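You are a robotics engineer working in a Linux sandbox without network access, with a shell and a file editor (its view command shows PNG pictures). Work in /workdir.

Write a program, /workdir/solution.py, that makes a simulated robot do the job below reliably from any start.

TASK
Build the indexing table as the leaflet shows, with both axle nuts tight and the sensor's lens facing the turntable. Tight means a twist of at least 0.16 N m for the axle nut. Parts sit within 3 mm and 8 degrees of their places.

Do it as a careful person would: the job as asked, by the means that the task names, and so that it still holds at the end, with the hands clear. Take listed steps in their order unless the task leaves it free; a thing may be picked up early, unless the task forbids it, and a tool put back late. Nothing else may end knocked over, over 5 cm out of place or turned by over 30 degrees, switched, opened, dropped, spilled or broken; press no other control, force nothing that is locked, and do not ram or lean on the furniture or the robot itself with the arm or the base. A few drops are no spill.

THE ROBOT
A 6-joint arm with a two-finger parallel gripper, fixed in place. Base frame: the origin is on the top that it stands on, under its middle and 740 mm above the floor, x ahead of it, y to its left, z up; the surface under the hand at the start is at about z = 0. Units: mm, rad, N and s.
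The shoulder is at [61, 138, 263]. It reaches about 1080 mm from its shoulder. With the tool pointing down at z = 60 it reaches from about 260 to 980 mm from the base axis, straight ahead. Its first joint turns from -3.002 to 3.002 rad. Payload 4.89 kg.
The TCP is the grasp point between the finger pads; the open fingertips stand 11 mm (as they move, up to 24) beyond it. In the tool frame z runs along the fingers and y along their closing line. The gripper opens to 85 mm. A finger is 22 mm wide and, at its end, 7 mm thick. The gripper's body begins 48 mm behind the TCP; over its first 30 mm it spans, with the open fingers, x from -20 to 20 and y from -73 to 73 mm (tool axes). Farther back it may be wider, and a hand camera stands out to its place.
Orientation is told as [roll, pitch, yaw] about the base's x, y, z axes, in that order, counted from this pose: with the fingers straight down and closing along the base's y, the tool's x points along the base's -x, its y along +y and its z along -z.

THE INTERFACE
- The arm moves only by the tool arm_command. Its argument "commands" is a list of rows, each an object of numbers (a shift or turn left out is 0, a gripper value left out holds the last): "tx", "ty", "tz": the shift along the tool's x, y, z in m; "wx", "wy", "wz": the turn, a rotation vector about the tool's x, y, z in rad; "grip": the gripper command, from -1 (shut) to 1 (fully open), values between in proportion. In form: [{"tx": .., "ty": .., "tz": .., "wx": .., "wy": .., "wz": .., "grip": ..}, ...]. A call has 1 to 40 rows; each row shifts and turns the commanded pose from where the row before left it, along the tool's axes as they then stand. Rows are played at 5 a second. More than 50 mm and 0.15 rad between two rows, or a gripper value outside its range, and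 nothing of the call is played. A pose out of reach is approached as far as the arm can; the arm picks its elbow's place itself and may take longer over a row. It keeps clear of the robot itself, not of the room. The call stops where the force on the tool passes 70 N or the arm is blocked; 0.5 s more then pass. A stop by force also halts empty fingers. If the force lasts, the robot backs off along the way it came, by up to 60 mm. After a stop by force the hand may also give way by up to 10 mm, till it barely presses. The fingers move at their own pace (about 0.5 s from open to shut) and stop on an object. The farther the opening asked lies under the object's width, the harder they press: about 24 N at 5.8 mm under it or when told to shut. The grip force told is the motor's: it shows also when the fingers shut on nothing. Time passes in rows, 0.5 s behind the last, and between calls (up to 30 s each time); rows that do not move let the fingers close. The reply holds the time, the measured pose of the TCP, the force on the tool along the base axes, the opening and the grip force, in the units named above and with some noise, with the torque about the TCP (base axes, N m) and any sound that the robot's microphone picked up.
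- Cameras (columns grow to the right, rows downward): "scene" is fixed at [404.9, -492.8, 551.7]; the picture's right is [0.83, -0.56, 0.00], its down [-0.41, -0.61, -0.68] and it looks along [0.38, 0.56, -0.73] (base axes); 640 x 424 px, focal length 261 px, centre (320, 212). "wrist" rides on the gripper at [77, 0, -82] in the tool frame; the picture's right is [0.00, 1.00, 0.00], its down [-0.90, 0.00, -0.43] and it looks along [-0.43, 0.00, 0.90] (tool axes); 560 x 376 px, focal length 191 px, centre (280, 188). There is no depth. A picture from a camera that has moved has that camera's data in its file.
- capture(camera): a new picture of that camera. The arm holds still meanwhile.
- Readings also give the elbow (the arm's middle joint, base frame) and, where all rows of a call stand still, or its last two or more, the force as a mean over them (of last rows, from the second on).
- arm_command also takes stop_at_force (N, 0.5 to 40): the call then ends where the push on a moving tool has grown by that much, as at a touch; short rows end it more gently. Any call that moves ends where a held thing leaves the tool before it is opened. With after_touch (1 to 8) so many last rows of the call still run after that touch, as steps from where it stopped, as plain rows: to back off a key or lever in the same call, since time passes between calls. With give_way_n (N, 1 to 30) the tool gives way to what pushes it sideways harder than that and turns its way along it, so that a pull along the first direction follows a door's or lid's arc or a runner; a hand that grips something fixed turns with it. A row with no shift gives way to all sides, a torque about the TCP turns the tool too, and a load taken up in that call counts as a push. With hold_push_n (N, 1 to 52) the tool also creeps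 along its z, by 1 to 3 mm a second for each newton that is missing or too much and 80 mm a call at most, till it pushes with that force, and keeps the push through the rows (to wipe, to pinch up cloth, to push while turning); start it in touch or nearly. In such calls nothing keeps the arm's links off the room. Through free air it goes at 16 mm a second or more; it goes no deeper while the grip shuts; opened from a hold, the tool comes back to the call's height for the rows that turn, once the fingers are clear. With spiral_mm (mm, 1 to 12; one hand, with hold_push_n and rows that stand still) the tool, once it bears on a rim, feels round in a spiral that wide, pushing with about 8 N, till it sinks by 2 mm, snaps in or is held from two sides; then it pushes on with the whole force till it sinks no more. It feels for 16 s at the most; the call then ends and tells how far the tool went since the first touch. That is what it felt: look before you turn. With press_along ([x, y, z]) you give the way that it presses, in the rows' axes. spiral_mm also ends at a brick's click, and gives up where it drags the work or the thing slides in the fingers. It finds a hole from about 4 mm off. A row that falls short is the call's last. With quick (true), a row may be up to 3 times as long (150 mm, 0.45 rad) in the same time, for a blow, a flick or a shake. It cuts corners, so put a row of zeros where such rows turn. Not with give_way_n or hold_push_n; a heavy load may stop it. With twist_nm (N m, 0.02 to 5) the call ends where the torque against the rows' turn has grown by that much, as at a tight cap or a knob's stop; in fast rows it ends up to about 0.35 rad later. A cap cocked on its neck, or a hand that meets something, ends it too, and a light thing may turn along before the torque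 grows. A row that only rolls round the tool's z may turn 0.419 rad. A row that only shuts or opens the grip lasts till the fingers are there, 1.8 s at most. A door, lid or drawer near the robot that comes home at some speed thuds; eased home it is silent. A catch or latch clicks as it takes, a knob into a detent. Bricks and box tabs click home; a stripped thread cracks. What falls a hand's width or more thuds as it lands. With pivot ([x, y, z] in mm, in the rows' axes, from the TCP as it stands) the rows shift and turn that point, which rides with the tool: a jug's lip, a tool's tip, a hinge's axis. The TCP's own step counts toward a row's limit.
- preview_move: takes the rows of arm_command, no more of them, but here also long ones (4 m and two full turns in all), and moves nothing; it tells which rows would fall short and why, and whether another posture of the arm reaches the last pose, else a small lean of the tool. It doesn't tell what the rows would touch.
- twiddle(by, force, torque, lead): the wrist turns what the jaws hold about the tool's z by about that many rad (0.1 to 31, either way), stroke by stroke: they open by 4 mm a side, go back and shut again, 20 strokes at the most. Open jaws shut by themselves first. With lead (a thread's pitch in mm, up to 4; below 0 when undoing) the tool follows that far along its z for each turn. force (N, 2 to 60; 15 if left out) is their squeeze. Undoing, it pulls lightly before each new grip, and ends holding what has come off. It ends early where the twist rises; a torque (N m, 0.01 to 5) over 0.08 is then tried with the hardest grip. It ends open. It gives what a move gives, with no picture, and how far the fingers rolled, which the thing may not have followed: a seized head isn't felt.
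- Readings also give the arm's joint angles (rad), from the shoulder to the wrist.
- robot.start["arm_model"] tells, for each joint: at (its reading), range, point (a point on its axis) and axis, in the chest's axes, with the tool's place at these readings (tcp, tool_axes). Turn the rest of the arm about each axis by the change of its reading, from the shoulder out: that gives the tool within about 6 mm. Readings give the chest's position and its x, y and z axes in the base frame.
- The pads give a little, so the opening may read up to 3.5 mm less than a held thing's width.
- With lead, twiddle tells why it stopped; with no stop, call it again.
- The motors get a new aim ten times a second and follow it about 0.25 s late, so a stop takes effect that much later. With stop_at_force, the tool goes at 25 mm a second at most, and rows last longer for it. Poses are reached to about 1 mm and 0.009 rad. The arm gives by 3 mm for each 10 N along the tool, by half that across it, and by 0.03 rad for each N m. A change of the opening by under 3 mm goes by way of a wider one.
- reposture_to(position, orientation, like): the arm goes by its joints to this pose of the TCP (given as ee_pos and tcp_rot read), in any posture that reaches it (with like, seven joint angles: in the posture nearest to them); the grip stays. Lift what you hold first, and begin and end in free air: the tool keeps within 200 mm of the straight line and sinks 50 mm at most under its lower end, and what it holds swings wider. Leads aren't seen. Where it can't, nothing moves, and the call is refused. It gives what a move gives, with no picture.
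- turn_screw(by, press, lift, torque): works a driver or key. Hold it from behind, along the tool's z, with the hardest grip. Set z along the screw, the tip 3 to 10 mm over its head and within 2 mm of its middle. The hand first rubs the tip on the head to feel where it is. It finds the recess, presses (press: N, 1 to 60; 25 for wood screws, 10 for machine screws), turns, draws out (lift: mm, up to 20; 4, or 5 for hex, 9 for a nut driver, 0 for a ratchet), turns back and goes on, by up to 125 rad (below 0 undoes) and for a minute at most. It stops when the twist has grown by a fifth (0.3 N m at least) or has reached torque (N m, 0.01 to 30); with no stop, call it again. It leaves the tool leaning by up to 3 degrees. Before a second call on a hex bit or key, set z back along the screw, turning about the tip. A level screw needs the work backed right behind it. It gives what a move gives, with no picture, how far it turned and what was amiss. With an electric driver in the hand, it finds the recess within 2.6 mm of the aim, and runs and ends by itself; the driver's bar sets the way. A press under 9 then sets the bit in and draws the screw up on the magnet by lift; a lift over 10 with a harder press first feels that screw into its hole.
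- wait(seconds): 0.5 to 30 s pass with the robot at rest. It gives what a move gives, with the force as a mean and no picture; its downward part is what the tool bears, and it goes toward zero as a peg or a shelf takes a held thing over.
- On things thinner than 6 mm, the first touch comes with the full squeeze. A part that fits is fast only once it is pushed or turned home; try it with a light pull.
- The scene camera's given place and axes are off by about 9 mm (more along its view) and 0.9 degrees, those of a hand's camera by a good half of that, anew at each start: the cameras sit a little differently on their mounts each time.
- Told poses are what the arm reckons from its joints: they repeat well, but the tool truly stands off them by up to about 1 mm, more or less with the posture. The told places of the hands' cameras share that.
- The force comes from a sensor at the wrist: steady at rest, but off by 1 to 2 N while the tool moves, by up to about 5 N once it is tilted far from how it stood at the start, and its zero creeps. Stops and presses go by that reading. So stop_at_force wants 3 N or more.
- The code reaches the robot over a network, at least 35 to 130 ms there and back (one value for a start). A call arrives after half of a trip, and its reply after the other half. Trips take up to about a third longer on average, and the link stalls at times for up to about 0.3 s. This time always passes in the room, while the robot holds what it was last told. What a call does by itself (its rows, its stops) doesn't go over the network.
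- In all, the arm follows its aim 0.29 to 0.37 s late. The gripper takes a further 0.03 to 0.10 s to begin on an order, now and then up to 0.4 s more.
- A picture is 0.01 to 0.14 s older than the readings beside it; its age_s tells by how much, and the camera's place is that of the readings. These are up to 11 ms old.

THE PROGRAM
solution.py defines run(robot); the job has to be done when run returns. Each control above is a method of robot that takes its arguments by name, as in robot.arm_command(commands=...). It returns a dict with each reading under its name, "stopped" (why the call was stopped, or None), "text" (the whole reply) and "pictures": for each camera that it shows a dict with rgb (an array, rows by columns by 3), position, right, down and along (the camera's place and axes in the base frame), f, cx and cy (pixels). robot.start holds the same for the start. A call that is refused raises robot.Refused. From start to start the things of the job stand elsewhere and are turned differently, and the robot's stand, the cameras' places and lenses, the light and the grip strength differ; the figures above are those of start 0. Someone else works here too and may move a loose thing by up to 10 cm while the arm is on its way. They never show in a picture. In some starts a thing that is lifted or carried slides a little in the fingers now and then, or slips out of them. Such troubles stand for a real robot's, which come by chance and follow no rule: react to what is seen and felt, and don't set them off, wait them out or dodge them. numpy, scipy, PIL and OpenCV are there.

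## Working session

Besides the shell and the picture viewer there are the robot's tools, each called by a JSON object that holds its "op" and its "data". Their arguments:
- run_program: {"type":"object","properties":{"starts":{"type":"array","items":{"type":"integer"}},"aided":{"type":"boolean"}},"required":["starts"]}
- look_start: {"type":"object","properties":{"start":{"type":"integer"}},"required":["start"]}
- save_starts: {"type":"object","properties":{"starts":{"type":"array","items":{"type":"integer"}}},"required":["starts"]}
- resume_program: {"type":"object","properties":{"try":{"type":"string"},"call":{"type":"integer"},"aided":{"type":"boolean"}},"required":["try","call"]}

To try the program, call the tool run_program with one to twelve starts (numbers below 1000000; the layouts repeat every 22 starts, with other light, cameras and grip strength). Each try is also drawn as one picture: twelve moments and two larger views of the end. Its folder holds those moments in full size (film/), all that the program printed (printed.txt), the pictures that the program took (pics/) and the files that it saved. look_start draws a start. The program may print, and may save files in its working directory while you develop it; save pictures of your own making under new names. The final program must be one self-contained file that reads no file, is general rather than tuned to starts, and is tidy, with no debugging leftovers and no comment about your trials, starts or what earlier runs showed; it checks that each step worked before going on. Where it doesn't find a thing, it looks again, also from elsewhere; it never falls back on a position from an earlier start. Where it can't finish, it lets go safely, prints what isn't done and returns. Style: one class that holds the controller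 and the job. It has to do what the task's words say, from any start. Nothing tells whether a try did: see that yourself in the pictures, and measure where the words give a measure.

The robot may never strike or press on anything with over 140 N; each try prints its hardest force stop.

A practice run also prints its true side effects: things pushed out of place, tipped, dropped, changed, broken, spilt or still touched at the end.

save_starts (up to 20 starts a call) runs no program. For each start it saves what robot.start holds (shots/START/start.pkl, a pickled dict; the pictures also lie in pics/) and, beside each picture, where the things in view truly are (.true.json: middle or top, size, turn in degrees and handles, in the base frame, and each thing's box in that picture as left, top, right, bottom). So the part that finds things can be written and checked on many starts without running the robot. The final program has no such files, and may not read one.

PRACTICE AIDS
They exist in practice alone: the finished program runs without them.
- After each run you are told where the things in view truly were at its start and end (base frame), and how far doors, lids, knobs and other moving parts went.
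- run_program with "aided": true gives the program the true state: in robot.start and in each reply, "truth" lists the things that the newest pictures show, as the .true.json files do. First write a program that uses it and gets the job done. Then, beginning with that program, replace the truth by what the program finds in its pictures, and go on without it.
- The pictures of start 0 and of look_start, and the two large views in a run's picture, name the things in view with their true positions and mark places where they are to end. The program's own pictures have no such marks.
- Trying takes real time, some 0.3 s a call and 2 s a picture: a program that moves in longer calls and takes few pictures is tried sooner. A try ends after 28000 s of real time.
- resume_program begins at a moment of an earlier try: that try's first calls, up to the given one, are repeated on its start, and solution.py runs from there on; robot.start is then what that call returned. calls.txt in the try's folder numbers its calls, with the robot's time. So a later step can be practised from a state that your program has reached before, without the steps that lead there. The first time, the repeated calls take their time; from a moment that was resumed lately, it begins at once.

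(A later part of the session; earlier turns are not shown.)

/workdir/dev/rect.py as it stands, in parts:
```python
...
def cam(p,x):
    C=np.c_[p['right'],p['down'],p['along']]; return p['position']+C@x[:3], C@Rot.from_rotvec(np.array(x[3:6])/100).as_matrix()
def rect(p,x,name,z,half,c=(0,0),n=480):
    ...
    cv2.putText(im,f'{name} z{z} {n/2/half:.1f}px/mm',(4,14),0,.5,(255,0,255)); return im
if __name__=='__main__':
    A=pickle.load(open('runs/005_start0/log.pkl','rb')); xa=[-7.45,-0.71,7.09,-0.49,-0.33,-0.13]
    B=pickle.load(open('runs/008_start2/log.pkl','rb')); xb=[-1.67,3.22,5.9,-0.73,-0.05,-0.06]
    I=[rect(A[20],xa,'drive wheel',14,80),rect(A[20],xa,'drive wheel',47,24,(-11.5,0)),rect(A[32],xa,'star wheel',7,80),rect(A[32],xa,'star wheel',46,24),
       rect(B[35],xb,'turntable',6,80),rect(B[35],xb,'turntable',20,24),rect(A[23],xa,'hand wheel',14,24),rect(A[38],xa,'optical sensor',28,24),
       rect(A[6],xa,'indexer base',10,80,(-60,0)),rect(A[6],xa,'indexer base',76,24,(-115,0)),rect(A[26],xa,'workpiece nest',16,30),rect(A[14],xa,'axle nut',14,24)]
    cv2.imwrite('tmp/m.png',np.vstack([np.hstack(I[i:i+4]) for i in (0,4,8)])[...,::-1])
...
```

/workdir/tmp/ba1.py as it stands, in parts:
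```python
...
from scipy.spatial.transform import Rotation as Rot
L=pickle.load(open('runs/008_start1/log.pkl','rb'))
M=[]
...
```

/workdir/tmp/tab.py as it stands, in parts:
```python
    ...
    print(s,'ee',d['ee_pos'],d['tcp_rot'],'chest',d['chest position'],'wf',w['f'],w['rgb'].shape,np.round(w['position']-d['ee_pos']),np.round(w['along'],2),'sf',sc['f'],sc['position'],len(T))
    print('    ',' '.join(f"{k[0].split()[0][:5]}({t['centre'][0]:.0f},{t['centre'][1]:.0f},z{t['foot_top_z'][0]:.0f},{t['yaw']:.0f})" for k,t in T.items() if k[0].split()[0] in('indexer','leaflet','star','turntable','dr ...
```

View /workdir/tmp/m.png

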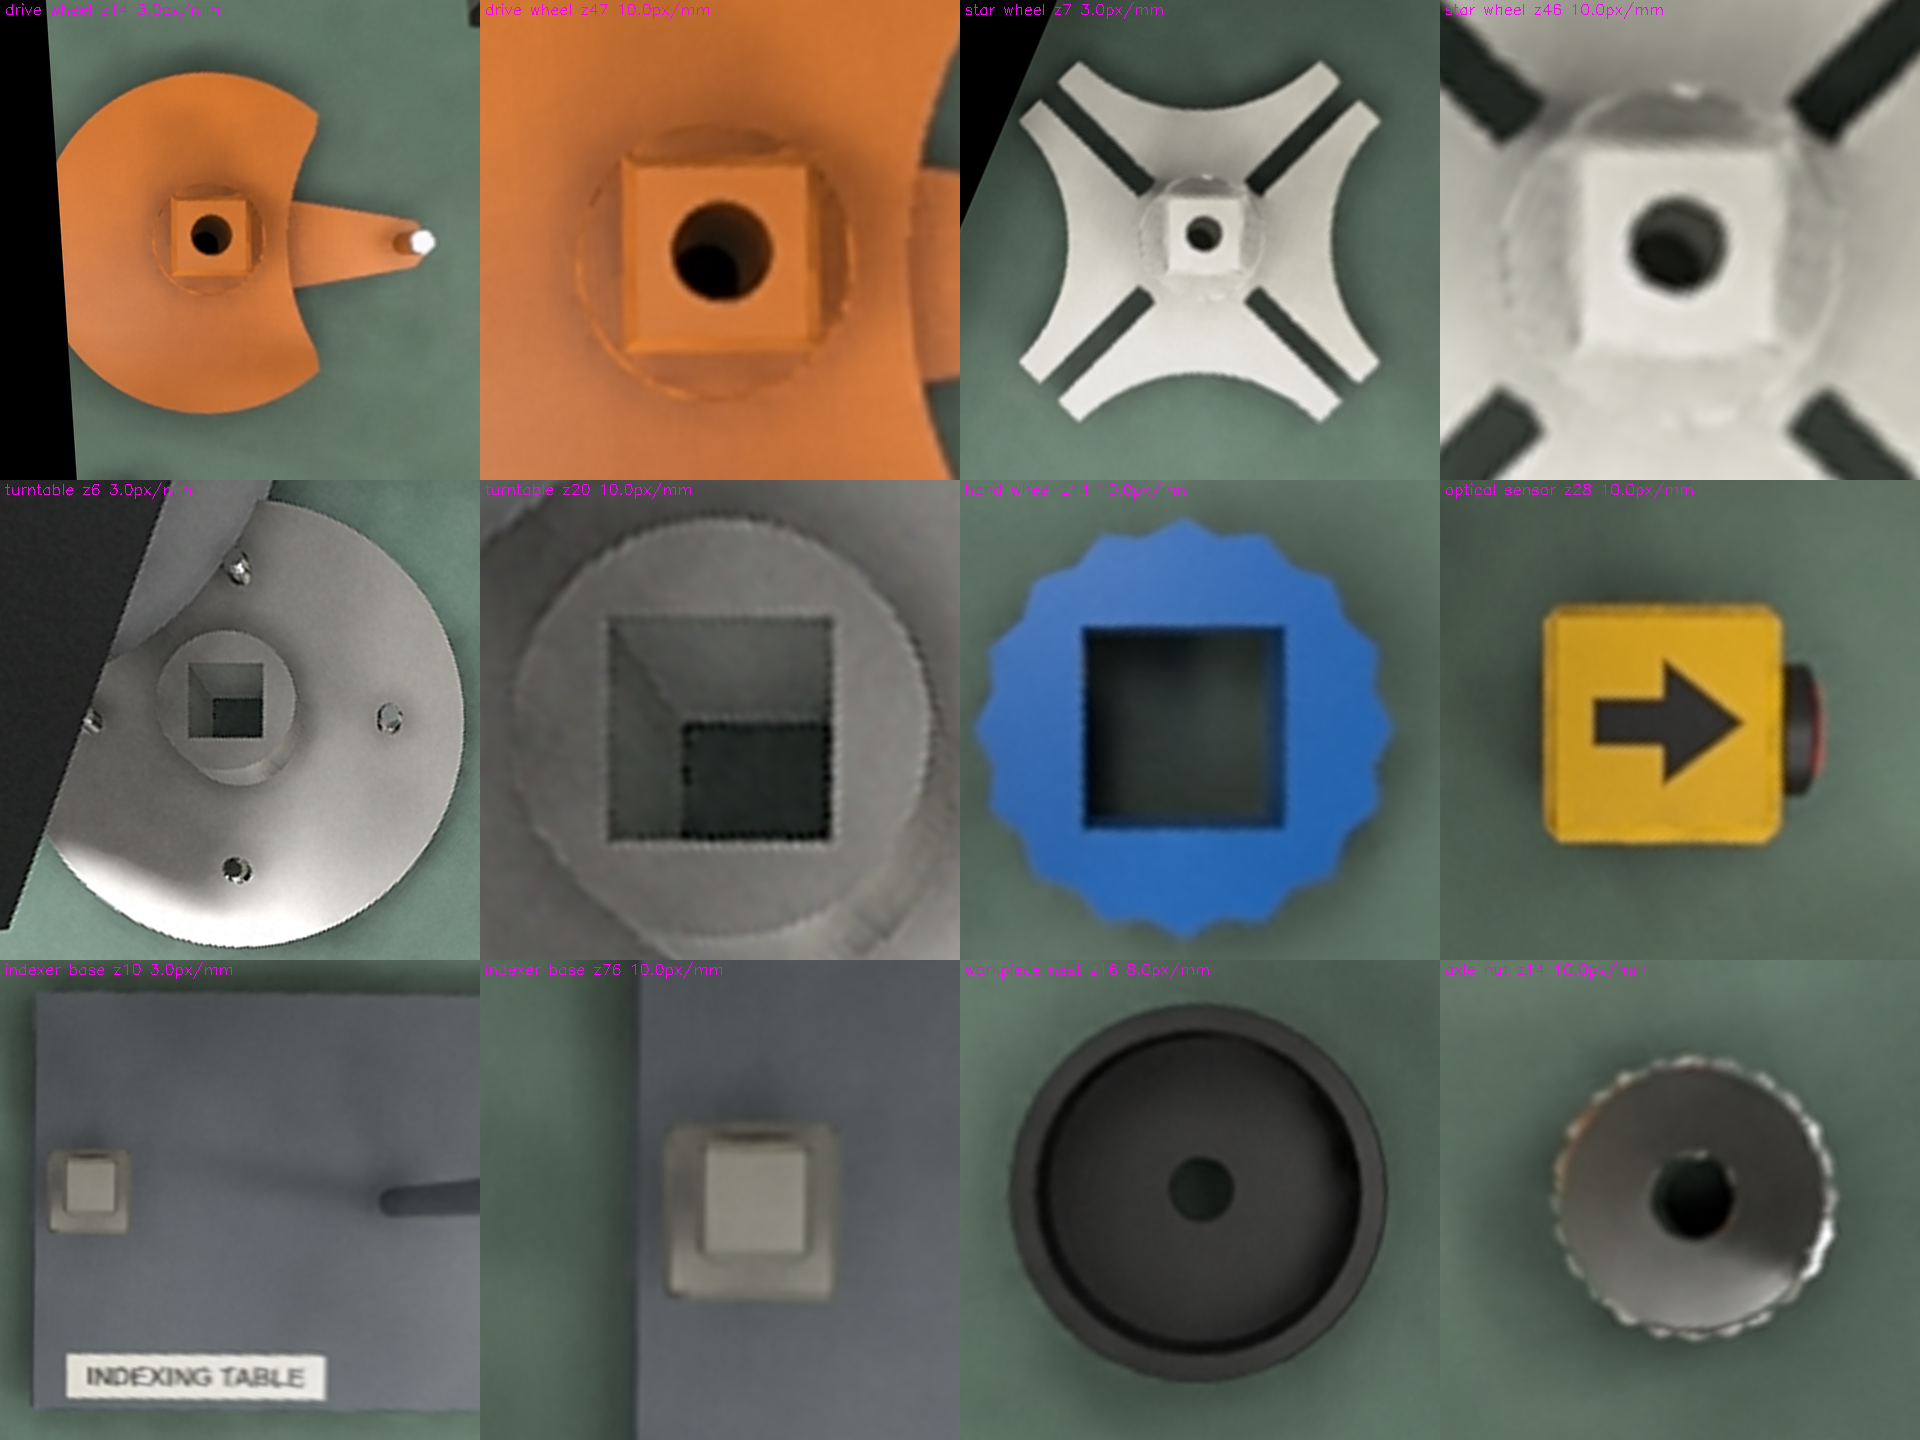

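```bash
cd /workdir; mkdir -p src; cat > src/a_head.py <<'E'
"""Builds the Geneva indexing table of the leaflet.

Every part is modelled as a stack of prisms.  The edges of these models are
fitted to the wrist camera's pictures: to calibrate the camera's mount, to find
the parts, to see how they lie in the fingers and to check that they are home.
Units are mm, rad and N, in the robot's base frame.
"""
from types import SimpleNamespace as Record

import cv2
import numpy as np
from scipy.spatial.transform import Rotation

E
cat > src/b_shapes.py <<'E'

# ---------------------------------------------------------------- part models
# A footprint is a function (x, y) -> signed distance, negative inside.

def disc(radius, cx=0.0, cy=0.0):
    return lambda x, y: np.hypot(x - cx, y - cy) - radius


def box(half_x, half_y, cx=0.0, cy=0.0):
    return lambda x, y: np.maximum(abs(x - cx) - half_x, abs(y - cy) - half_y)


def cut(body, hole):
    return lambda x, y: np.maximum(body(x, y), -hole(x, y))


def fourfold(shape):
    return lambda x, y: shape(np.maximum(abs(x), abs(y)), np.minimum(abs(x), abs(y)))


def slot(x, y):
    return np.maximum(abs(x - y) / 2 ** 0.5 - 3.7, 25.0 - (x + y) / 2 ** 0.5)


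def crank(x, y):
    return np.maximum(abs(y) - 18.0 + 0.14 * x, abs(x - 48.0) - 28.0)


def lobes(x, y):
    phase = abs(np.arctan2(y, x) * 8 / np.pi % 1 - 0.5)
    return np.hypot(x, y) - 19.3 - 3.4 * phase


def arrow(x, y):
    head = np.maximum(-x, (abs(y) + 0.8 * (x - 8.0)) / 1.28)
    return np.minimum(head, box(4.5, 2.2, -2.5)(x, y))


def outward(shape, xy):
    x, y = xy.T
    slope = np.c_[shape(x + 0.01, y) - shape(x - 0.01, y), shape(x, y + 0.01) - shape(x, y - 0.01)]
    return slope / (np.linalg.norm(slope, axis=1, keepdims=True) + 1e-12)


def prism(shape, low, high, bevel=0.0, weight=1.0):
    """An upright solid, with points and outward normals along its outline."""
    cell = 0.25
    xs, ys = np.arange(-135, 135, cell), np.arange(-80, 80, cell)
    inside = (shape(*np.meshgrid(xs, ys)) < 0).astype(np.uint8)
    points = []
    for loop in cv2.findContours(inside, cv2.RETR_LIST, cv2.CHAIN_APPROX_NONE)[0]:
        count = int(5 * (len(loop) * cell) ** 0.5)
        pixels = loop[np.linspace(0, len(loop), count, endpoint=False).astype(int), 0]
        points.append(np.c_[xs[pixels[:, 0]], ys[pixels[:, 1]]])
    xy = np.vstack(points)
    for _ in range(3):
        xy = xy - outward(shape, xy) * shape(*xy.T)[:, None]
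    normal = outward(shape, xy)
    along = 0.8 * normal[:, ::-1] * [-1, 1]
    smooth = np.maximum(abs(shape(*(xy + along).T)), abs(shape(*(xy - along).T))) < 0.13
    return Record(shape=shape, low=low, high=high, bevel=bevel, weight=weight,
                  xy=xy[smooth], normal=normal[smooth])


MODELS = {
    "base": [prism(box(130, 70), 0, 12, 1.0), prism(box(43.5, 7.5, -74.5, -58.5), 12.2, 12.2),
             prism(box(10, 10, -112), 12, 62, 1.0), prism(box(6, 6, -112), 62, 78, 1.0),
             prism(disc(5, -10), 12, 75, 0.5, 0), prism(disc(4, -10), 75, 88, 0.5, 0.3),
             prism(disc(5, 90), 12, 69, 0.5, 0), prism(disc(4, 90), 69, 82, 0.5, 0.3)],
    "long spacer": [prism(cut(disc(11), disc(5.2)), 0, 17)],
    "short spacer": [prism(cut(disc(11), disc(5.2)), 0, 10)],
    "drive wheel": [prism(cut(disc(56), disc(73, 100)), 0, 14), prism(crank, 0, 6, 0, 0.5),
                    prism(disc(15), 14, 31, 1.0, 0.3), prism(box(10, 10), 31, 47, 1.0, 0.5),
                    prism(disc(5.2), 47, 47), prism(disc(3.3, 70.7), 6, 17, 0, 0)],
    "star wheel": [prism(fourfold(cut(cut(disc(71), disc(56.6, 100)), slot)), 0, 7),
                   prism(disc(18), 7, 24, 1.0, 0.3), prism(box(11, 11), 24, 46, 1.0, 0.5),
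                   prism(disc(5.2), 46, 46)],
    "hand wheel": [prism(cut(lobes, box(10.2, 10.2)), 0, 14)],
    "turntable": [prism(cut(disc(75), disc(19)), 0, 6), prism(cut(disc(21), box(11.2, 11.2)), 0, 20),
                  prism(fourfold(disc(4, 50)), 6, 12, 1.0, 0.5)],
    "nut": [prism(disc(14.2), 0, 14, 1.0), prism(disc(4.2), 14, 14)],
    "nest": [prism(cut(disc(24), disc(20.5)), 0, 16), prism(disc(22), 0, 8, 0, 0),
             prism(disc(4.2), 8, 8)],
    "sensor": [prism(box(12, 12), 14, 28, 1.0), prism(box(11, 11), 0, 14, 0, 0.5), prism(arrow, 28.2, 28.2),
               prism(box(2, 6, 14), 14, 26, 0, 0)],
}

E
cat > src/c_vision.py <<'E'

# ------------------------------------------------------------------- geometry

def wrap(angle, period=2 * np.pi):
    return (angle + period / 2) % period - period / 2


def turn_z(angle):
    c, s = np.cos(angle), np.sin(angle)
    return np.array([[c, -s, 0.0], [s, c, 0.0], [0.0, 0.0, 1.0]])


def frame(position, axes):
    pose = np.eye(4)
    pose[:3, :3], pose[:3, 3] = axes, position
    return pose


def placed(x, y, z, yaw=0.0):
    return frame([x, y, z], turn_z(yaw))


def yaw_of(pose):
    return np.arctan2(pose[1, 0], pose[0, 0])


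def apply(pose, points):
    return points @ pose[:3, :3].T + pose[:3, 3]


def unapply(pose, points):
    return (points - pose[:3, 3]) @ pose[:3, :3]


# --------------------------------------------------------------------- vision

def project(view, points):
    q = unapply(view.camera, points)
    return q[..., :2] / np.maximum(q[..., 2:], 1.0) * view.f + view.centre


def sample(image, pixels, order=cv2.INTER_LINEAR):
    """The image's values at a two-dimensional array of pixel places; 0 outside."""
    pixels = np.clip(pixels, -9, 9999).astype(np.float32)
    return cv2.remap(image, pixels[..., 0], pixels[..., 1], order)


def hidden(points, eye, thing):
    """Which of the points the thing hides from the eye."""
    points, eye = unapply(thing.pose, points), unapply(thing.pose, eye)
    covered = np.zeros(len(points), bool)
    for solid in MODELS[thing.kind]:
        under = np.flatnonzero((points[:, 2] < solid.high - solid.bevel - 0.1) & ~covered)
        if solid.high == solid.low or not len(under):
            continue
        p = points[under]
        steps = 4 + int((solid.high - solid.low) / 3)
        z = np.linspace(np.maximum(solid.low, p[:, 2] + 0.1), solid.high - solid.bevel, steps)
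        share = (z - p[:, 2]) / np.maximum(eye[2] - p[:, 2], 1.0)
        xy = p[:, :2] + share[..., None] * (eye[:2] - p[:, :2])
        margin = np.minimum(0.08 * (z - p[:, 2]) - 0.05, 1.0)
        covered[under] = (solid.shape(xy[..., 0], xy[..., 1]) < margin).any(axis=0)
    return covered


def visible_edges(view, thing, others=()):
    """Points, tangents and weights of the edges of a thing that the view can see."""
    eye = unapply(thing.pose, view.camera[:3, 3])
    rows = []
    for index, solid in enumerate(MODELS[thing.kind]):
        if not solid.weight:
            continue
        slope = ((eye[:2] - solid.xy) * solid.normal).sum(axis=1) / max(eye[2] - solid.high, 1.0)
        facing = slope > 0
        inset = np.where(facing, 0.5, slope < -1) * solid.bevel
        tangent = np.c_[-solid.normal[:, 1], solid.normal[:, 0], np.zeros(len(slope))]
        trust = np.where(facing & (solid.high > solid.low), 0.15 if solid.bevel else 0.6, 1.0)
        rows.append(np.c_[solid.xy - solid.normal * inset[:, None], solid.high - solid.bevel + inset,
                          tangent, solid.weight * trust, np.full(len(slope), 2 * index)])
        foot = np.c_[solid.xy, np.full(len(slope), solid.low + 0.7 * solid.bevel * (solid.low == 0)),
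                     tangent, np.full(len(slope), 0.25 * solid.weight), np.full(len(slope), 2 * index + 1)]
        rows.append(foot[slope * (solid.high - solid.low) > 1.5])
    rows = np.vstack(rows)
    points = apply(thing.pose, rows[:, :3])
    keep = sample(view.clear, project(view, points)[None], cv2.INTER_NEAREST)[0] > 0
    for blocker in (thing, *others):
        if keep.any():
            keep[keep] = ~hidden(points[keep], view.camera[:3, 3], blocker)
    return Record(points=points[keep], tangents=rows[keep, 3:6] @ thing.pose[:3, :3].T,
                  weights=rows[keep, 6], ids=rows[keep, 7].astype(int))


def image_normals(view, points, tangents):
    pixels = project(view, points)
    along = project(view, points + 0.1 * tangents) - pixels
    along /= np.linalg.norm(along, axis=-1, keepdims=True) + 1e-9
    return pixels, along[..., ::-1] * [1, -1]


def match_edges(view, edges, spread):
    """For each edge point: its normal, the distance to the picture's edge and that edge's strength."""
    pixels, normals = image_normals(view, edges.points, edges.tangents)
    steps = np.arange(-2.5 * spread - 0.5, 2.5 * spread + 0.6, 0.25)
    line = pixels[:, None] + steps[:, None] * normals[:, None]
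    gx, gy = (sample(g, line, cv2.INTER_CUBIC) for g in view.gradient)
    nx, ny = normals[:, :1, None], normals[:, 1:, None]
    strength = np.linalg.norm(gx * nx + gy * ny, axis=2)
    askew = np.linalg.norm(gx * ny - gy * nx, axis=2)[:, 1:-1]
    left, mid, right = strength[:, :-2], strength[:, 1:-1], strength[:, 2:]
    peaks = (mid >= left) & (mid > right) & (askew < 0.6 * mid)
    merit = peaks * np.sqrt(mid) * np.exp(-0.5 * (steps[1:-1] / spread) ** 2)
    best = np.arange(len(pixels)), merit.argmax(axis=1)
    bend = np.minimum(left[best] - 2 * mid[best] + right[best], -1e-6)
    shift = np.clip(0.5 * (left[best] - right[best]) / bend, -0.5, 0.5)
    return normals, steps[1:-1][best[1]] + 0.25 * shift, mid[best] * peaks[best]


def edge_equations(view, thing, others, spread):
    """Linear equations that pull a thing's edges onto the picture's.

    Their unknowns are the thing's shift and turn (base axes, about its
    origin), then the camera's shift and turn (its own axes).
    """
    edges = visible_edges(view, thing, others)
    if len(edges.points) < 5:
        return None
    normals, miss, strength = match_edges(view, edges, spread)
    q = unapply(view.camera, edges.points)
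    pull = np.c_[normals, -(normals * q[:, :2]).sum(axis=1) / q[:, 2]] * view.f / q[:, 2:]
    pull_base = pull @ view.camera[:3, :3].T
    slopes = np.c_[pull_base, np.cross(edges.points - thing.pose[:3, 3], pull_base),
                   -pull, np.cross(pull, q)]
    clarity = strength ** 2 / (strength ** 2 + view.noise ** 2)
    weights = edges.weights * clarity / (1 + (miss / (0.4 * spread)) ** 2)
    agreement = edges.weights * (strength > view.noise) * (abs(miss) < 0.7)
    return Record(slopes=slopes, miss=miss, weights=weights, seen=edges.weights.sum(),
                  agreed=agreement.sum(), edges=edges, normals=normals)


def nudged(pose, step):
    return frame(pose[:3, 3] + step[:3], Rotation.from_rotvec(step[3:]).as_matrix() @ pose[:3, :3])


def fit_pose(views, thing, others=(), slack=(9, 9, 0, 0, 0, 1), spreads=(2.5, 1.5, 1, 0.8, 0.8)):
    """Refines a thing's pose; slack is how far each coordinate may well be off."""
    fit = Record(kind=thing.kind, pose=thing.pose, quality=0.0, seen=0.0)
    stiffness = 1 / np.maximum(slack, 1e-6) ** 2
    moved = np.zeros(6)
    for spread in spreads:
        found = [e for e in (edge_equations(v, fit, others, spread) for v in views) if e]
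        if not found:
            break
        slopes = np.vstack([e.slopes[:, :6] for e in found])
        weighted = slopes.T * np.concatenate([e.weights for e in found])
        miss = np.concatenate([e.miss for e in found])
        step = np.linalg.solve(weighted @ slopes + np.diag(stiffness), weighted @ miss - stiffness * moved)
        moved += step
        fit.pose = nudged(fit.pose, step)
        fit.seen = sum(e.seen for e in found)
        fit.quality = sum(e.agreed for e in found) / fit.seen
    return fit

E
cat > dev/dims.py <<'E'
import pickle,sys
exec(open('src/a_head.py').read()+open('src/b_shapes.py').read()+open('src/c_vision.py').read())
np.set_printoptions(suppress=True,precision=2,linewidth=170)
NAMES={'indexer base':'base','workpiece nest':'nest','axle nut':'nut','optical sensor':'sensor'}
def mkview(p):
    C=Rotation.from_matrix(np.c_[p['right'],p['down'],p['along']]).as_matrix()
    im=cv2.GaussianBlur(p['rgb'].astype('f'),(0,0),0.6)
    g=[cv2.Scharr(im,-1,1,0)/32,cv2.Scharr(im,-1,0,1)/32]
    clear=np.ones(im.shape[:2],np.uint8); clear[205:,110:225]=0; clear[205:,335:450]=0; clear[270:,:230]=0; clear[270:,330:]=0; clear[320:]=0; clear[:3]=0;clear[:,:3]=0;clear[:,-3:]=0
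    return Record(told=frame(p['position'],C),f=p['f'],centre=np.array([p['cx'],p['cy']])-.5,gradient=g,clear=clear,noise=3.0,rgb=p['rgb'],raw=p)
def truths(p):
    T=p['truth']; T=T['things'] if isinstance(T,dict) else T
    for t in T:
        if t['name']=='leaflet': continue
        k=NAMES.get(t['name'],t['name']); P=placed(*t['centre'][:2],t['foot_top_z'][0],np.radians(t['yaw']))
        if k=='drive wheel': P=P@placed(-11.4,0,0)
        yield (k,*t['centre']),Record(kind=k,pose=P)
def overlay(v,things,c,half=60,k=4):
    im=cv2.resize(v.rgb,None,fx=k,fy=k,interpolation=cv2.INTER_CUBIC)
    for t in things:
        e=edge_equations(v,t,[o for o in things if o is not t],0.8)
        if e is None: continue
        for q,m in zip(project(v,e.edges.points),e.miss): cv2.circle(im,tuple(np.round((q+.5)*k-.5).astype(int)),1,(0,255,0) if abs(m)<.5 else (255,0,255),-1)
    q=project(v,c)*k
    return cv2.getRectSubPix(im,(2*half*k,2*half*k),tuple(map(float,q)))
if __name__=='__main__':
  SET=[]
  for f,x0 in (('008_start2',[-1.67,3.22,5.9,-.0073,0,0]),('008_start1',[.83,.64,-13.55,-.0102,.01,-.0015])):
    L=pickle.load(open(f'runs/{f}/log.pkl','rb'))[3:]; V=[mkview(p) for p in L]; TH={}
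    for v in V:
        v.things=[TH.setdefault(k,t) for k,t in truths(v.raw)]
        v.near=[t for t in v.things if np.hypot(*(t.pose[:2,3]-v.raw['p'][:2]))<(200 if t.kind=='base' else 130)]
    mount=nudged(np.eye(4),np.array(x0)); TL=list(TH.values()); ix={id(t):i for i,t in enumerate(TL)}
    for spread in (2,1.5,1,.8,.8,.8):
        n=6+4*len(TL); H=np.eye(n)*1e-3; g=np.zeros(n); EQ=[]
        for v in V:
            v.camera=v.told@mount
            for t in v.near:
                e=edge_equations(v,t,[o for o in v.near if o is not t],spread)
                if e is None: continue
                I=np.r_[6+4*ix[id(t)]+np.arange(4),0:6]; J=e.slopes[:,[0,1,2,5,6,7,8,9,10,11]]
                H[np.ix_(I,I)]+=(J.T*e.weights)@J; g[I]+=(J.T*e.weights)@e.miss; EQ.append((v,t,e))
        s=np.linalg.solve(H,g); mount=mount@nudged(np.eye(4),s[:6])
        for i,t in enumerate(TL): d=s[6+4*i:10+4*i]; t.pose=nudged(t.pose,np.r_[d[:3],0,0,d[3]])
    print(f,mount[:3,3],Rotation.from_matrix(mount[:3,:3]).as_rotvec()*100)
    for k,t in TH.items():
        E=[(v,e) for v,tt,e in EQ if tt is t]
        if not E: continue
        sc=np.array([fit_pose([v],t,[o for o in v.near if o is not t],spreads=(1,.8,.8)).pose[:2,3]-t.pose[:2,3] for v,e in E if e.seen>25])
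        print('  ',k,t.pose[:3,3],np.degrees(yaw_of(t.pose)).round(1),len(E),'q',round(sum(e.agreed for v,e in E)/sum(e.seen for v,e in E),2),'scatter',sc.std(0))
    SET.append((V,TL,EQ))
  for kind,M in MODELS.items():
    objs=[t for V,TL,EQ in SET for t in TL if t.kind==kind]; nl=2*len(M); n=4*nl+4*len(objs); H=np.eye(n)*0.3; g=np.zeros(n); cnt=np.zeros(nl); ok=np.zeros(nl)
    for i in range(len(objs)): H[4*nl+4*i+2,4*nl+4*i+2]=1e6
    for V,TL,EQ in SET:
      for v,t,e in EQ:
        if t.kind!=kind: continue
        e=edge_equations(v,t,[o for o in v.near if o is not t],1.5)
        J=np.zeros((len(e.miss),n)); i=[id(o) for o in objs].index(id(t)); J[:,4*nl+4*i:4*nl+4*i+4]=e.slopes[:,[0,1,2,5]]
        nor=np.cross(e.edges.tangents,[0,0,1]); pl=e.slopes[:,:3]@t.pose[:3,:3]; r=np.arange(len(J)); ids=e.edges.ids
        J[r,4*ids]=(nor*e.slopes[:,:3]).sum(1); J[r,4*ids+1]=pl[:,2]; J[r,4*ids+2]=pl[:,0]*(ids>1); J[r,4*ids+3]=pl[:,1]*(ids>1)
        H+=(J.T*e.weights)@J; g+=(J.T*e.weights)@e.miss; np.add.at(cnt,ids,1); np.add.at(ok,ids,abs(e.miss)<.5)
    s=np.linalg.solve(H,g); print(kind,'z',np.array([o.pose[2,3] for o in objs]))
    for l in range(nl):
        if cnt[l]>15: print('    ',l//2,('top','foot')[l%2],int(cnt[l]),round(ok[l]/cnt[l],2),'dn,dz,dx,dy',s[4*l:4*l+4])
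  ims=[]
  for V,TL,EQ in SET[1:]:
    for i in (7,10,17,21,25,29,33,37,41,45,49,44):
        v=V[i]; big=i in(7,10,25,29,33); ims.append(overlay(v,v.near,v.raw['p']-[0,0,35 if i>14 else 50],*((80,3) if big else (40,6))))
  cv2.imwrite('tmp/m.png',np.vstack([np.hstack(ims[i:i+4]) for i in (0,4,8)])[...,::-1])
E
time python3 dev/dims.py
```

```text
008_start2 [-1.49  3.7   5.63] [-0.47 -0.12 -0.05]
   ('base', 205.0, 480.0, 45.0) [204.59 479.62  -1.33] 90.1 23 q 0.67 scatter [0.23 0.19]
   ('short spacer', 318.0, 869.0, 5.0) [318.68 869.24  -1.33] 31.6 7 q 0.8 scatter [0.06 0.15]
   ('long spacer', 357.0, 540.0, 9.0) [357.13 539.78  -1.34] -86.5 6 q 0.8 scatter [0.11 0.06]
   ('drive wheel', 49.0, 822.0, 24.0) [ 38.34 818.92   0.98] 13.6 4 q 0.64 scatter [0.07 0.08]
   ('star wheel', 331.0, 251.0, 23.0) [330.57 251.27   0.12] 120.7 4 q 0.8 scatter [0.05 0.1 ]
   ('hand wheel', 194.0, 727.0, 7.0) [193.62 727.38  -0.54] -96.5 8 q 1.0 scatter [0.08 0.06]
   ('nest', 408.0, 443.0, 8.0) [408.33 442.82  -1.  ] -3.5 8 q 0.83 scatter [0.15 0.11]
   ('nest', 366.0, 375.0, 8.0) [365.65 375.74  -1.24] -95.2 6 q 0.84 scatter [0.08 0.12]
   ('sensor', 67.0, 513.0, 14.0) [ 66.22 511.47  -0.95] 64.1 4 q 0.84 scatter [0.09 0.04]
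   ('nut', 244.0, 790.0, 7.0) [243.92 790.25  -0.99] -19.0 8 q 0.7 scatter [0.18 0.07]
   ('nut', 345.0, 790.0, 7.0) [345.23 789.92  -0.87] 156.9 7 q 0.7 scatter [0.11 0.14]
   ('turntable', 77.0, 130.0, 10.0) [ 77.42 130.06  -0.45] 109.9 4 q 0.76 scatter [0.09 0.05]
008_start1 [  0.78   0.86 -13.69] [-0.91  1.07 -0.12]
   ('base', 105.0, 480.0, 45.0) [104.39 479.31  -1.66] 90.1 23 q 0.55 scatter [0.2  0.41]
   ('short spacer', 207.0, 844.0, 5.0) [207.71 843.87  -2.08] 127.3 11 q 0.84 scatter [0.09 0.11]
   ('long spacer', 249.0, 667.0, 9.0) [249.07 666.71  -1.94] 26.4 8 q 0.8 scatter [0.14 0.15]
   ('drive wheel', 11.0, 744.0, 24.0) [ 19.46 734.68   0.89] 132.1 4 q 0.61 scatter [0.08 0.13]
   ('star wheel', 268.0, 208.0, 23.0) [267.38 207.15   0.43] 96.0 4 q 0.75 scatter [0.15 0.18]
   ('turntable', 23.0, 233.0, 10.0) [ 22.78 231.83  -1.06] 108.3 4 q 0.79 scatter [0.09 0.11]
   ('hand wheel', 287.0, 868.0, 7.0) [287.62 867.47  -1.34] -17.5 7 q 0.94 scatter [0.1  0.11]
   ('nest', 298.0, 503.0, 8.0) [298.33 503.01  -1.93] 94.2 4 q 0.79 scatter [0.26 0.1 ]
   ('nest', 320.0, 599.0, 8.0) [319.69 598.77  -2.02] -70.7 9 q 0.69 scatter [0.19 0.25]
   ('nest', 109.0, 881.0, 8.0) [108.89 880.5   -2.18] -168.2 7 q 0.72 scatter [0.12 0.18]
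   ('sensor', 208.0, 615.0, 14.0) [208.87 616.42  -1.59] -115.0 9 q 0.82 scatter [0.27 0.19]
   ('nut', 157.0, 789.0, 7.0) [157.37 788.88  -2.37] 113.2 8 q 0.63 scatter [0.19 0.2 ]
   ('nut', 154.0, 680.0, 7.0) [153.95 679.79  -1.76] -72.7 10 q 0.69 scatter [0.29 0.12]
base z [-1.33 -1.66]
     0 top 3751 0.38 dn,dz,dx,dy [-0.51  0.3   0.    0.  ]
     0 foot 434 0.25 dn,dz,dx,dy [-0.6  -0.56  0.    0.  ]
     1 top 2024 0.77 dn,dz,dx,dy [-0.22  0.33 -0.25  0.14]
     2 top 664 0.32 dn,dz,dx,dy [-0.07 -0.08 -0.04  0.05]
     2 foot 356 0.4 dn,dz,dx,dy [-0.14  0.15 -0.09 -0.09]
     3 top 655 0.27 dn,dz,dx,dy [-0.18 -0.02 -0.09  0.03]
     3 foot 305 0.22 dn,dz,dx,dy [-0.36 -0.4   0.12 -0.08]
     5 top 559 0.29 dn,dz,dx,dy [-0.13  0.44 -0.    0.03]
     5 foot 204 0.56 dn,dz,dx,dy [0.03 0.26 0.01 0.14]
     7 top 476 0.22 dn,dz,dx,dy [-0.19  0.4   0.    0.03]
     7 foot 221 0.39 dn,dz,dx,dy [-0.    0.17  0.02  0.  ]
long spacer z [-1.34 -1.94]
     0 top 800 0.68 dn,dz,dx,dy [-0.09  0.03  0.    0.  ]
     0 foot 225 0.29 dn,dz,dx,dy [-0.09  0.89  0.    0.  ]
short spacer z [-1.33 -2.08]
     0 top 1062 0.75 dn,dz,dx,dy [-0.07  0.02  0.    0.  ]
     0 foot 347 0.11 dn,dz,dx,dy [-0.32  0.57  0.    0.  ]
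drive wheel z [0.98 0.89]
     0 top 592 0.86 dn,dz,dx,dy [0.03 0.06 0.   0.  ]
     0 foot 60 0.05 dn,dz,dx,dy [-0.58  0.3   0.    0.  ]
     1 top 277 0.23 dn,dz,dx,dy [ 0.98 -1.27 -0.83  0.02]
     1 foot 34 0.68 dn,dz,dx,dy [ 0.  0.  0. -0.]
     2 top 217 0.45 dn,dz,dx,dy [ 0.23  0.69  0.05 -0.03]
     2 foot 126 0.13 dn,dz,dx,dy [ 0.36 -0.35 -0.04 -0.02]
     3 top 320 0.19 dn,dz,dx,dy [-0.35 -0.1   0.11 -0.08]
     3 foot 120 0.33 dn,dz,dx,dy [-0.24  0.01  0.11  0.08]
     4 top 208 0.19 dn,dz,dx,dy [-0.19 -1.17  0.05 -0.03]
star wheel z [0.12 0.43]
     0 top 834 0.78 dn,dz,dx,dy [-0.06  0.33  0.    0.  ]
     0 foot 161 0.4 dn,dz,dx,dy [-0.37 -0.27  0.    0.  ]
     1 top 244 0.21 dn,dz,dx,dy [ 0.26  0.4  -0.04  0.02]
     1 foot 127 0.11 dn,dz,dx,dy [ 0.22 -0.44 -0.09 -0.01]
     2 top 352 0.24 dn,dz,dx,dy [-0.16 -0.11  0.09 -0.14]
     2 foot 154 0.12 dn,dz,dx,dy [-0.41  0.17  0.05  0.03]
     3 top 208 0.56 dn,dz,dx,dy [-0.2  -0.52  0.04 -0.08]
hand wheel z [-0.54 -1.34]
     0 top 1014 0.92 dn,dz,dx,dy [ 0.04 -0.06  0.    0.  ]
     0 foot 328 0.78 dn,dz,dx,dy [-0.18 -0.12  0.    0.  ]
turntable z [ 0.   -0.45 -1.06]
     0 top 586 0.83 dn,dz,dx,dy [ 0.14 -0.25  0.    0.  ]
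     1 top 792 0.81 dn,dz,dx,dy [ 0.03 -0.18  0.05 -0.02]
     1 foot 141 0.84 dn,dz,dx,dy [-0.1  -0.17  0.03  0.02]
     2 top 619 0.24 dn,dz,dx,dy [-0.09 -0.07  0.08 -0.03]
     2 foot 164 0.62 dn,dz,dx,dy [-0.08  0.03  0.17 -0.14]
nut z [-0.99 -0.87 -2.37 -1.76]
     0 top 1272 0.43 dn,dz,dx,dy [-0.04 -0.06  0.    0.  ]
     0 foot 477 0.28 dn,dz,dx,dy [-0.   -0.15  0.    0.  ]
     1 top 682 0.59 dn,dz,dx,dy [-0.05  0.09  0.07 -0.01]
nest z [-1.    0.   -1.24  0.   -1.93  0.   -2.02 -2.18]
     0 top 2871 0.7 dn,dz,dx,dy [-0.05  0.03  0.    0.  ]
     0 foot 516 0.2 dn,dz,dx,dy [-0.14  1.08  0.    0.  ]
     2 top 598 0.54 dn,dz,dx,dy [ 0.04 -0.54  0.02 -0.01]
sensor z [-0.95 -1.59]
     0 top 551 0.55 dn,dz,dx,dy [ 0.11 -0.46  0.    0.  ]
     0 foot 169 0.12 dn,dz,dx,dy [-0.13  0.6   0.    0.  ]
     1 foot 185 0.21 dn,dz,dx,dy [ 0.64  0.05 -0.01  0.09]
     2 top 353 0.83 dn,dz,dx,dy [-0.01  0.23  0.12  0.03]
real	0m4.685s
user	0m4.180s
sys	0m0.823s
```

View /workdir/tmp/m.png

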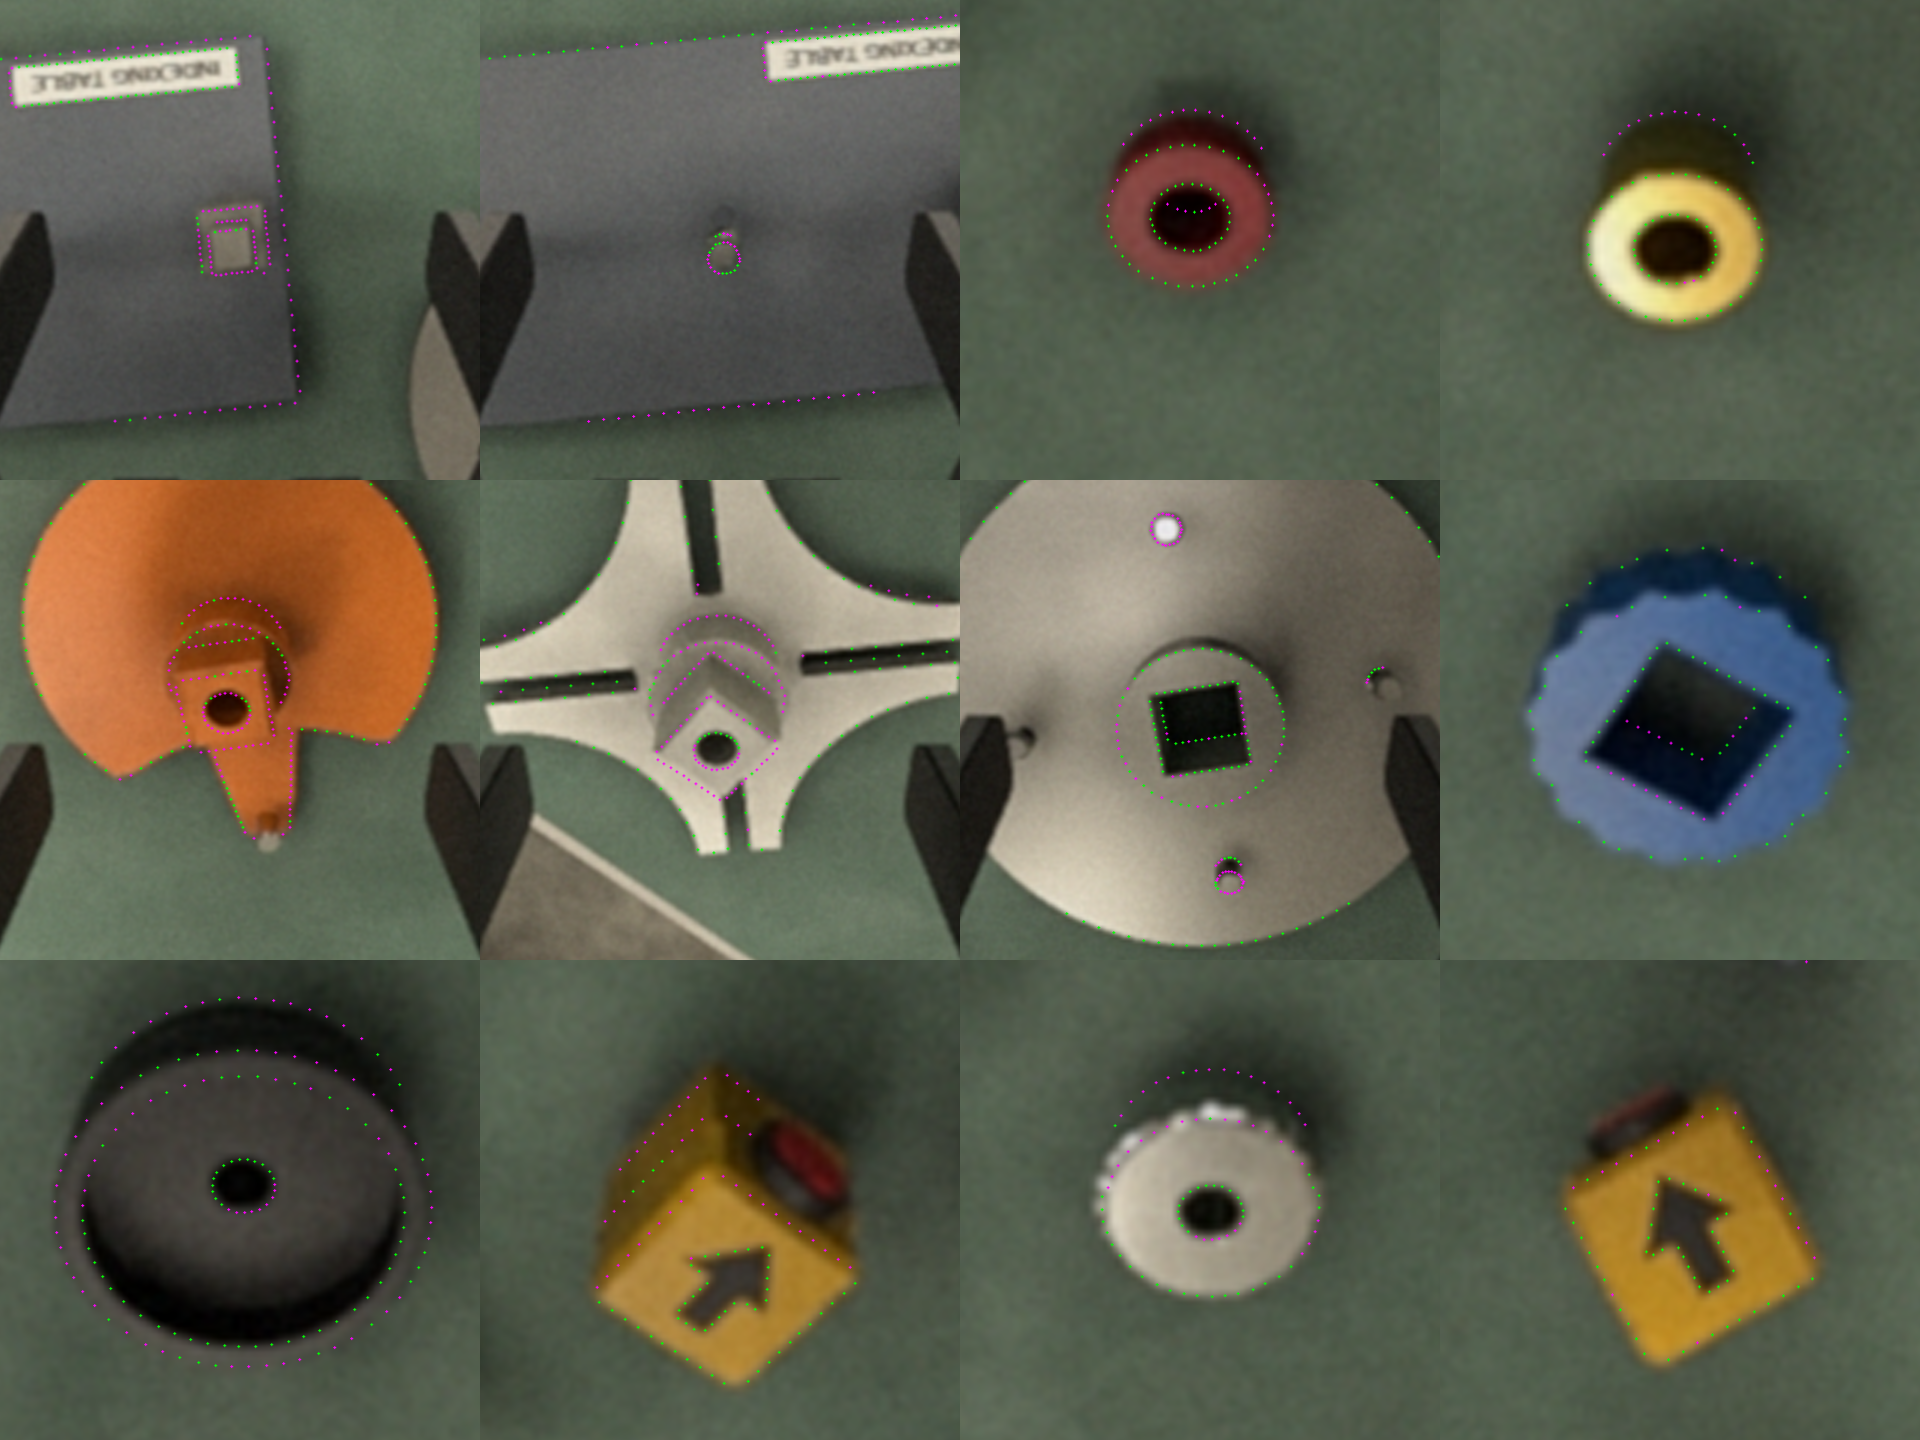

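```bash
cd /workdir; python3 - <<'E'
s=open('src/b_shapes.py').read()
i=s.index('MODELS = {')
s=s[:i]+'''MODELS = {
    "base": [prism(box(130, 70), 0, 12, 2.0), prism(box(43.25, 7.25, -74.8, -58.3), 12.3, 12.3),
             prism(box(10, 10, -112), 12, 62, 1.5), prism(box(6, 6, -112), 62, 78, 1.2),
             prism(disc(5, -10), 12, 75, 0.5, 0), prism(disc(4, -10), 75, 89, 1.0, 0.3),
             prism(disc(5, 90), 12, 69, 0.5, 0), prism(disc(4, 90), 69, 83, 1.0, 0.3)],
    "long spacer": [prism(cut(disc(11), disc(5.3)), 0, 17)],
    "short spacer": [prism(cut(disc(11), disc(5.3)), 0, 10)],
    "drive wheel": [prism(cut(disc(56), disc(73, 100)), 0, 16), prism(crank, 0, 6, 0, 0.5),
                    prism(disc(15.5), 16, 33, 1.0, 0.3), prism(box(10, 10), 33, 47, 1.5, 0.5),
                    prism(disc(5.2), 47, 47), prism(disc(3.3, 70.7), 6, 17, 0, 0)],
    "star wheel": [prism(fourfold(cut(cut(disc(71), disc(56.6, 100)), slot)), 0, 8),
                   prism(disc(18), 8, 26, 1.0, 0.3), prism(box(11, 11), 26, 46, 1.5, 0.5),
                   prism(disc(5.2), 46, 46)],
    "hand wheel": [prism(cut(lobes, box(10.2, 10.2)), 0, 14)],
    "turntable": [prism(cut(disc(75), disc(19)), 0, 6), prism(cut(disc(21), box(11.2, 11.2)), 0, 20),
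                  prism(fourfold(disc(4, 50)), 6, 12, 1.0, 0.5)],
    "nut": [prism(disc(14.2), 0, 14, 1.0), prism(disc(4.2), 14, 14)],
    "nest": [prism(cut(disc(24), disc(20.5)), 0, 16), prism(disc(22), 0, 7, 0, 0),
             prism(disc(4.3), 7, 7)],
    "sensor": [prism(box(12, 12), 14, 28, 1.5), prism(box(12, 12), 0, 14, 0, 0), prism(arrow, 28.4, 28.4),
               prism(box(2, 6, 14), 14, 26, 0, 0)],
}

'''
open('src/b_shapes.py','w').write(s)
s=open('src/c_vision.py').read().replace('0.25 * solid.weight','0.1 * solid.weight'); open('src/c_vision.py','w').write(s)
s=open('dev/dims.py').read()
s=s.replace("im=cv2.GaussianBlur(p['rgb'].astype('f'),(0,0),0.6)","im=110*(p['rgb'].astype('f')/110)**GA/GA; m=im.mean(2,keepdims=True); im=cv2.GaussianBlur(m+CH*(im-m),(0,0),SG)")
s=s.replace("NAMES=","GA,CH,SG=map(float,sys.argv[1:4]) if len(sys.argv)>3 else (1,1,.6)\nNAMES=",1).replace("noise=3.0","noise=2.5")
s=s.replace("    for k,t in TH.items():\n","    SC=[];ZZ=[]\n    for k,t in TH.items():\n").replace("        print('  ',k,","        SC.append(sc.std(0)); ZZ.append(t.pose[2,3])\n        print('  ',k,").replace("    SET.append(","    print('SUM',np.mean(SC).round(3),SC[0],np.std(ZZ).round(2),np.array(ZZ))\n    for t in TL: t.pose[2,3]=np.median(ZZ)\n    SET.append(")
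open('dev/dims.py','w').write(s)
E
for a in "1 1 .6" "1 2 .6" "1 3 .6" "1.5 2 .6" "2.2 2 .6" "1 2 .9" "1.5 2 .9"; do echo $a; python3 dev/dims.py $a | grep SUM; done; python3 dev/dims.py 1.5 2 .7 | grep -v -e foot -e "^   ('"
```

```text
1 1 .6
SUM 0.101 [0.2  0.31] 0.3 [-1.01 -1.33 -1.36 -0.72 -0.39 -0.6  -0.96 -1.2  -0.86 -1.03 -0.89 -0.47]
SUM 0.16 [0.2  0.49] 0.5 [-1.52 -2.18 -2.01 -1.13 -0.53 -1.12 -1.41 -1.84 -1.98 -2.13 -1.47 -2.41 -1.79]
1 2 .6
SUM 0.101 [0.2  0.29] 0.3 [-0.97 -1.36 -1.4  -0.74 -0.41 -0.62 -0.99 -1.22 -0.89 -1.05 -0.91 -0.5 ]
SUM 0.156 [0.17 0.44] 0.5 [-1.47 -2.15 -1.99 -1.15 -0.52 -1.12 -1.4  -1.85 -1.97 -2.12 -1.49 -2.41 -1.77]
1 3 .6
SUM 0.103 [0.21 0.27] 0.3 [-0.96 -1.37 -1.42 -0.76 -0.42 -0.64 -1.02 -1.25 -0.91 -1.06 -0.93 -0.52]
SUM 0.164 [0.16 0.42] 0.51 [-1.44 -2.16 -1.98 -1.14 -0.51 -1.11 -1.39 -1.89 -1.96 -2.13 -1.48 -2.4  -1.75]
1.5 2 .6
SUM 0.105 [0.22 0.29] 0.31 [-0.95 -1.38 -1.38 -0.76 -0.39 -0.64 -0.96 -1.19 -0.89 -1.03 -0.88 -0.44]
SUM 0.157 [0.18 0.48] 0.42 [-1.49 -2.03 -2.03 -1.34 -0.71 -1.21 -1.47 -1.67 -1.81 -1.99 -1.55 -2.42 -1.8 ]
2.2 2 .6
SUM 0.11 [0.22 0.3 ] 0.31 [-0.92 -1.4  -1.38 -0.79 -0.37 -0.69 -0.92 -1.14 -0.89 -0.99 -0.84 -0.39]
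SUM 0.16 [0.19 0.51] 0.37 [-1.55 -2.09 -2.27 -1.52 -1.06 -1.38 -1.6  -1.57 -1.68 -1.91 -1.67 -2.49 -1.88]
1 2 .9
SUM 0.11 [0.27 0.33] 0.3 [-1.07 -1.32 -1.39 -0.74 -0.42 -0.6  -0.96 -1.2  -0.88 -1.04 -0.88 -0.49]
SUM 0.17 [0.18 0.45] 0.5 [-1.48 -2.17 -2.02 -1.16 -0.54 -1.15 -1.41 -1.86 -1.97 -2.11 -1.49 -2.48 -1.83]
1.5 2 .9
SUM 0.112 [0.27 0.33] 0.3 [-1.03 -1.32 -1.35 -0.74 -0.38 -0.6  -0.9  -1.15 -0.85 -0.99 -0.83 -0.41]
SUM 0.164 [0.19 0.49] 0.43 [-1.48 -2.04 -2.03 -1.34 -0.7  -1.22 -1.47 -1.68 -1.81 -1.98 -1.54 -2.5  -1.83]
008_start2 [-1.56  3.6   5.6 ] [-0.53 -0.07 -0.04]
SUM 0.106 [0.23 0.29] 0.3 [-0.97 -1.36 -1.37 -0.76 -0.38 -0.63 -0.94 -1.17 -0.88 -1.02 -0.87 -0.44]
008_start1 [  0.83   0.94 -13.71] [-0.86  1.04 -0.11]
SUM 0.16 [0.18 0.49] 0.42 [-1.48 -2.03 -2.02 -1.34 -0.71 -1.21 -1.47 -1.69 -1.81 -1.98 -1.54 -2.45 -1.81]
base z [-0.91 -1.69]
     0 top 3760 0.37 dn,dz,dx,dy [-0.69  0.84  0.    0.  ]
     1 top 1905 0.88 dn,dz,dx,dy [-0.07  0.17 -0.27  0.21]
     2 top 667 0.28 dn,dz,dx,dy [-0.06  0.07 -0.06  0.2 ]
     3 top 655 0.25 dn,dz,dx,dy [-0.22  0.07 -0.18  0.14]
     5 top 552 0.31 dn,dz,dx,dy [-0.17  0.13 -0.08  0.12]
     7 top 467 0.27 dn,dz,dx,dy [-0.29  0.36 -0.08  0.07]
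long spacer z [-0.91 -1.69]
     0 top 795 0.59 dn,dz,dx,dy [-0.13 -0.22  0.    0.  ]
short spacer z [-0.91 -1.69]
     0 top 1063 0.7 dn,dz,dx,dy [-0.11 -0.23  0.    0.  ]
drive wheel z [-0.91 -1.69]
     0 top 597 0.85 dn,dz,dx,dy [0.01 0.12 0.   0.  ]
     1 top 275 0.04 dn,dz,dx,dy [ 1.2  -0.08 -0.79 -0.06]
     2 top 243 0.21 dn,dz,dx,dy [ 0.11  0.6   0.05 -0.13]
     3 top 320 0.23 dn,dz,dx,dy [-0.08  0.1   0.13  0.06]
     4 top 208 0.76 dn,dz,dx,dy [-0.16  0.22  0.18 -0.01]
star wheel z [-0.91 -1.69]
     0 top 837 0.6 dn,dz,dx,dy [-0.08  0.62  0.    0.  ]
     1 top 251 0.22 dn,dz,dx,dy [ 0.21  0.53 -0.07  0.01]
     2 top 352 0.19 dn,dz,dx,dy [ 0.09 -0.06 -0.01 -0.22]
     3 top 208 0.63 dn,dz,dx,dy [-0.19  0.51  0.06 -0.09]
hand wheel z [-0.91 -1.69]
     0 top 1016 0.95 dn,dz,dx,dy [0.  0.2 0.  0. ]
turntable z [-0.91 -0.91 -1.69]
     0 top 586 0.77 dn,dz,dx,dy [0.13 0.16 0.   0.  ]
     1 top 792 0.77 dn,dz,dx,dy [ 0.01  0.25  0.03 -0.04]
     2 top 621 0.25 dn,dz,dx,dy [-0.05  0.03  0.04 -0.01]
nut z [-0.91 -0.91 -1.69 -1.69]
     0 top 1269 0.37 dn,dz,dx,dy [-0.06 -0.15  0.    0.  ]
     1 top 681 0.74 dn,dz,dx,dy [-0.01  0.    0.06 -0.  ]
nest z [-0.91 -0.91 -0.91 -0.91 -1.69 -1.69 -1.69 -1.69]
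     0 top 2863 0.66 dn,dz,dx,dy [-0.07 -0.1   0.    0.  ]
     2 top 624 0.85 dn,dz,dx,dy [ 0.01 -0.02  0.01 -0.01]
sensor z [-0.91 -1.69]
     0 top 552 0.57 dn,dz,dx,dy [ 0.05 -0.07  0.    0.  ]
     2 top 353 0.88 dn,dz,dx,dy [0.07 0.09 0.13 0.02]
```

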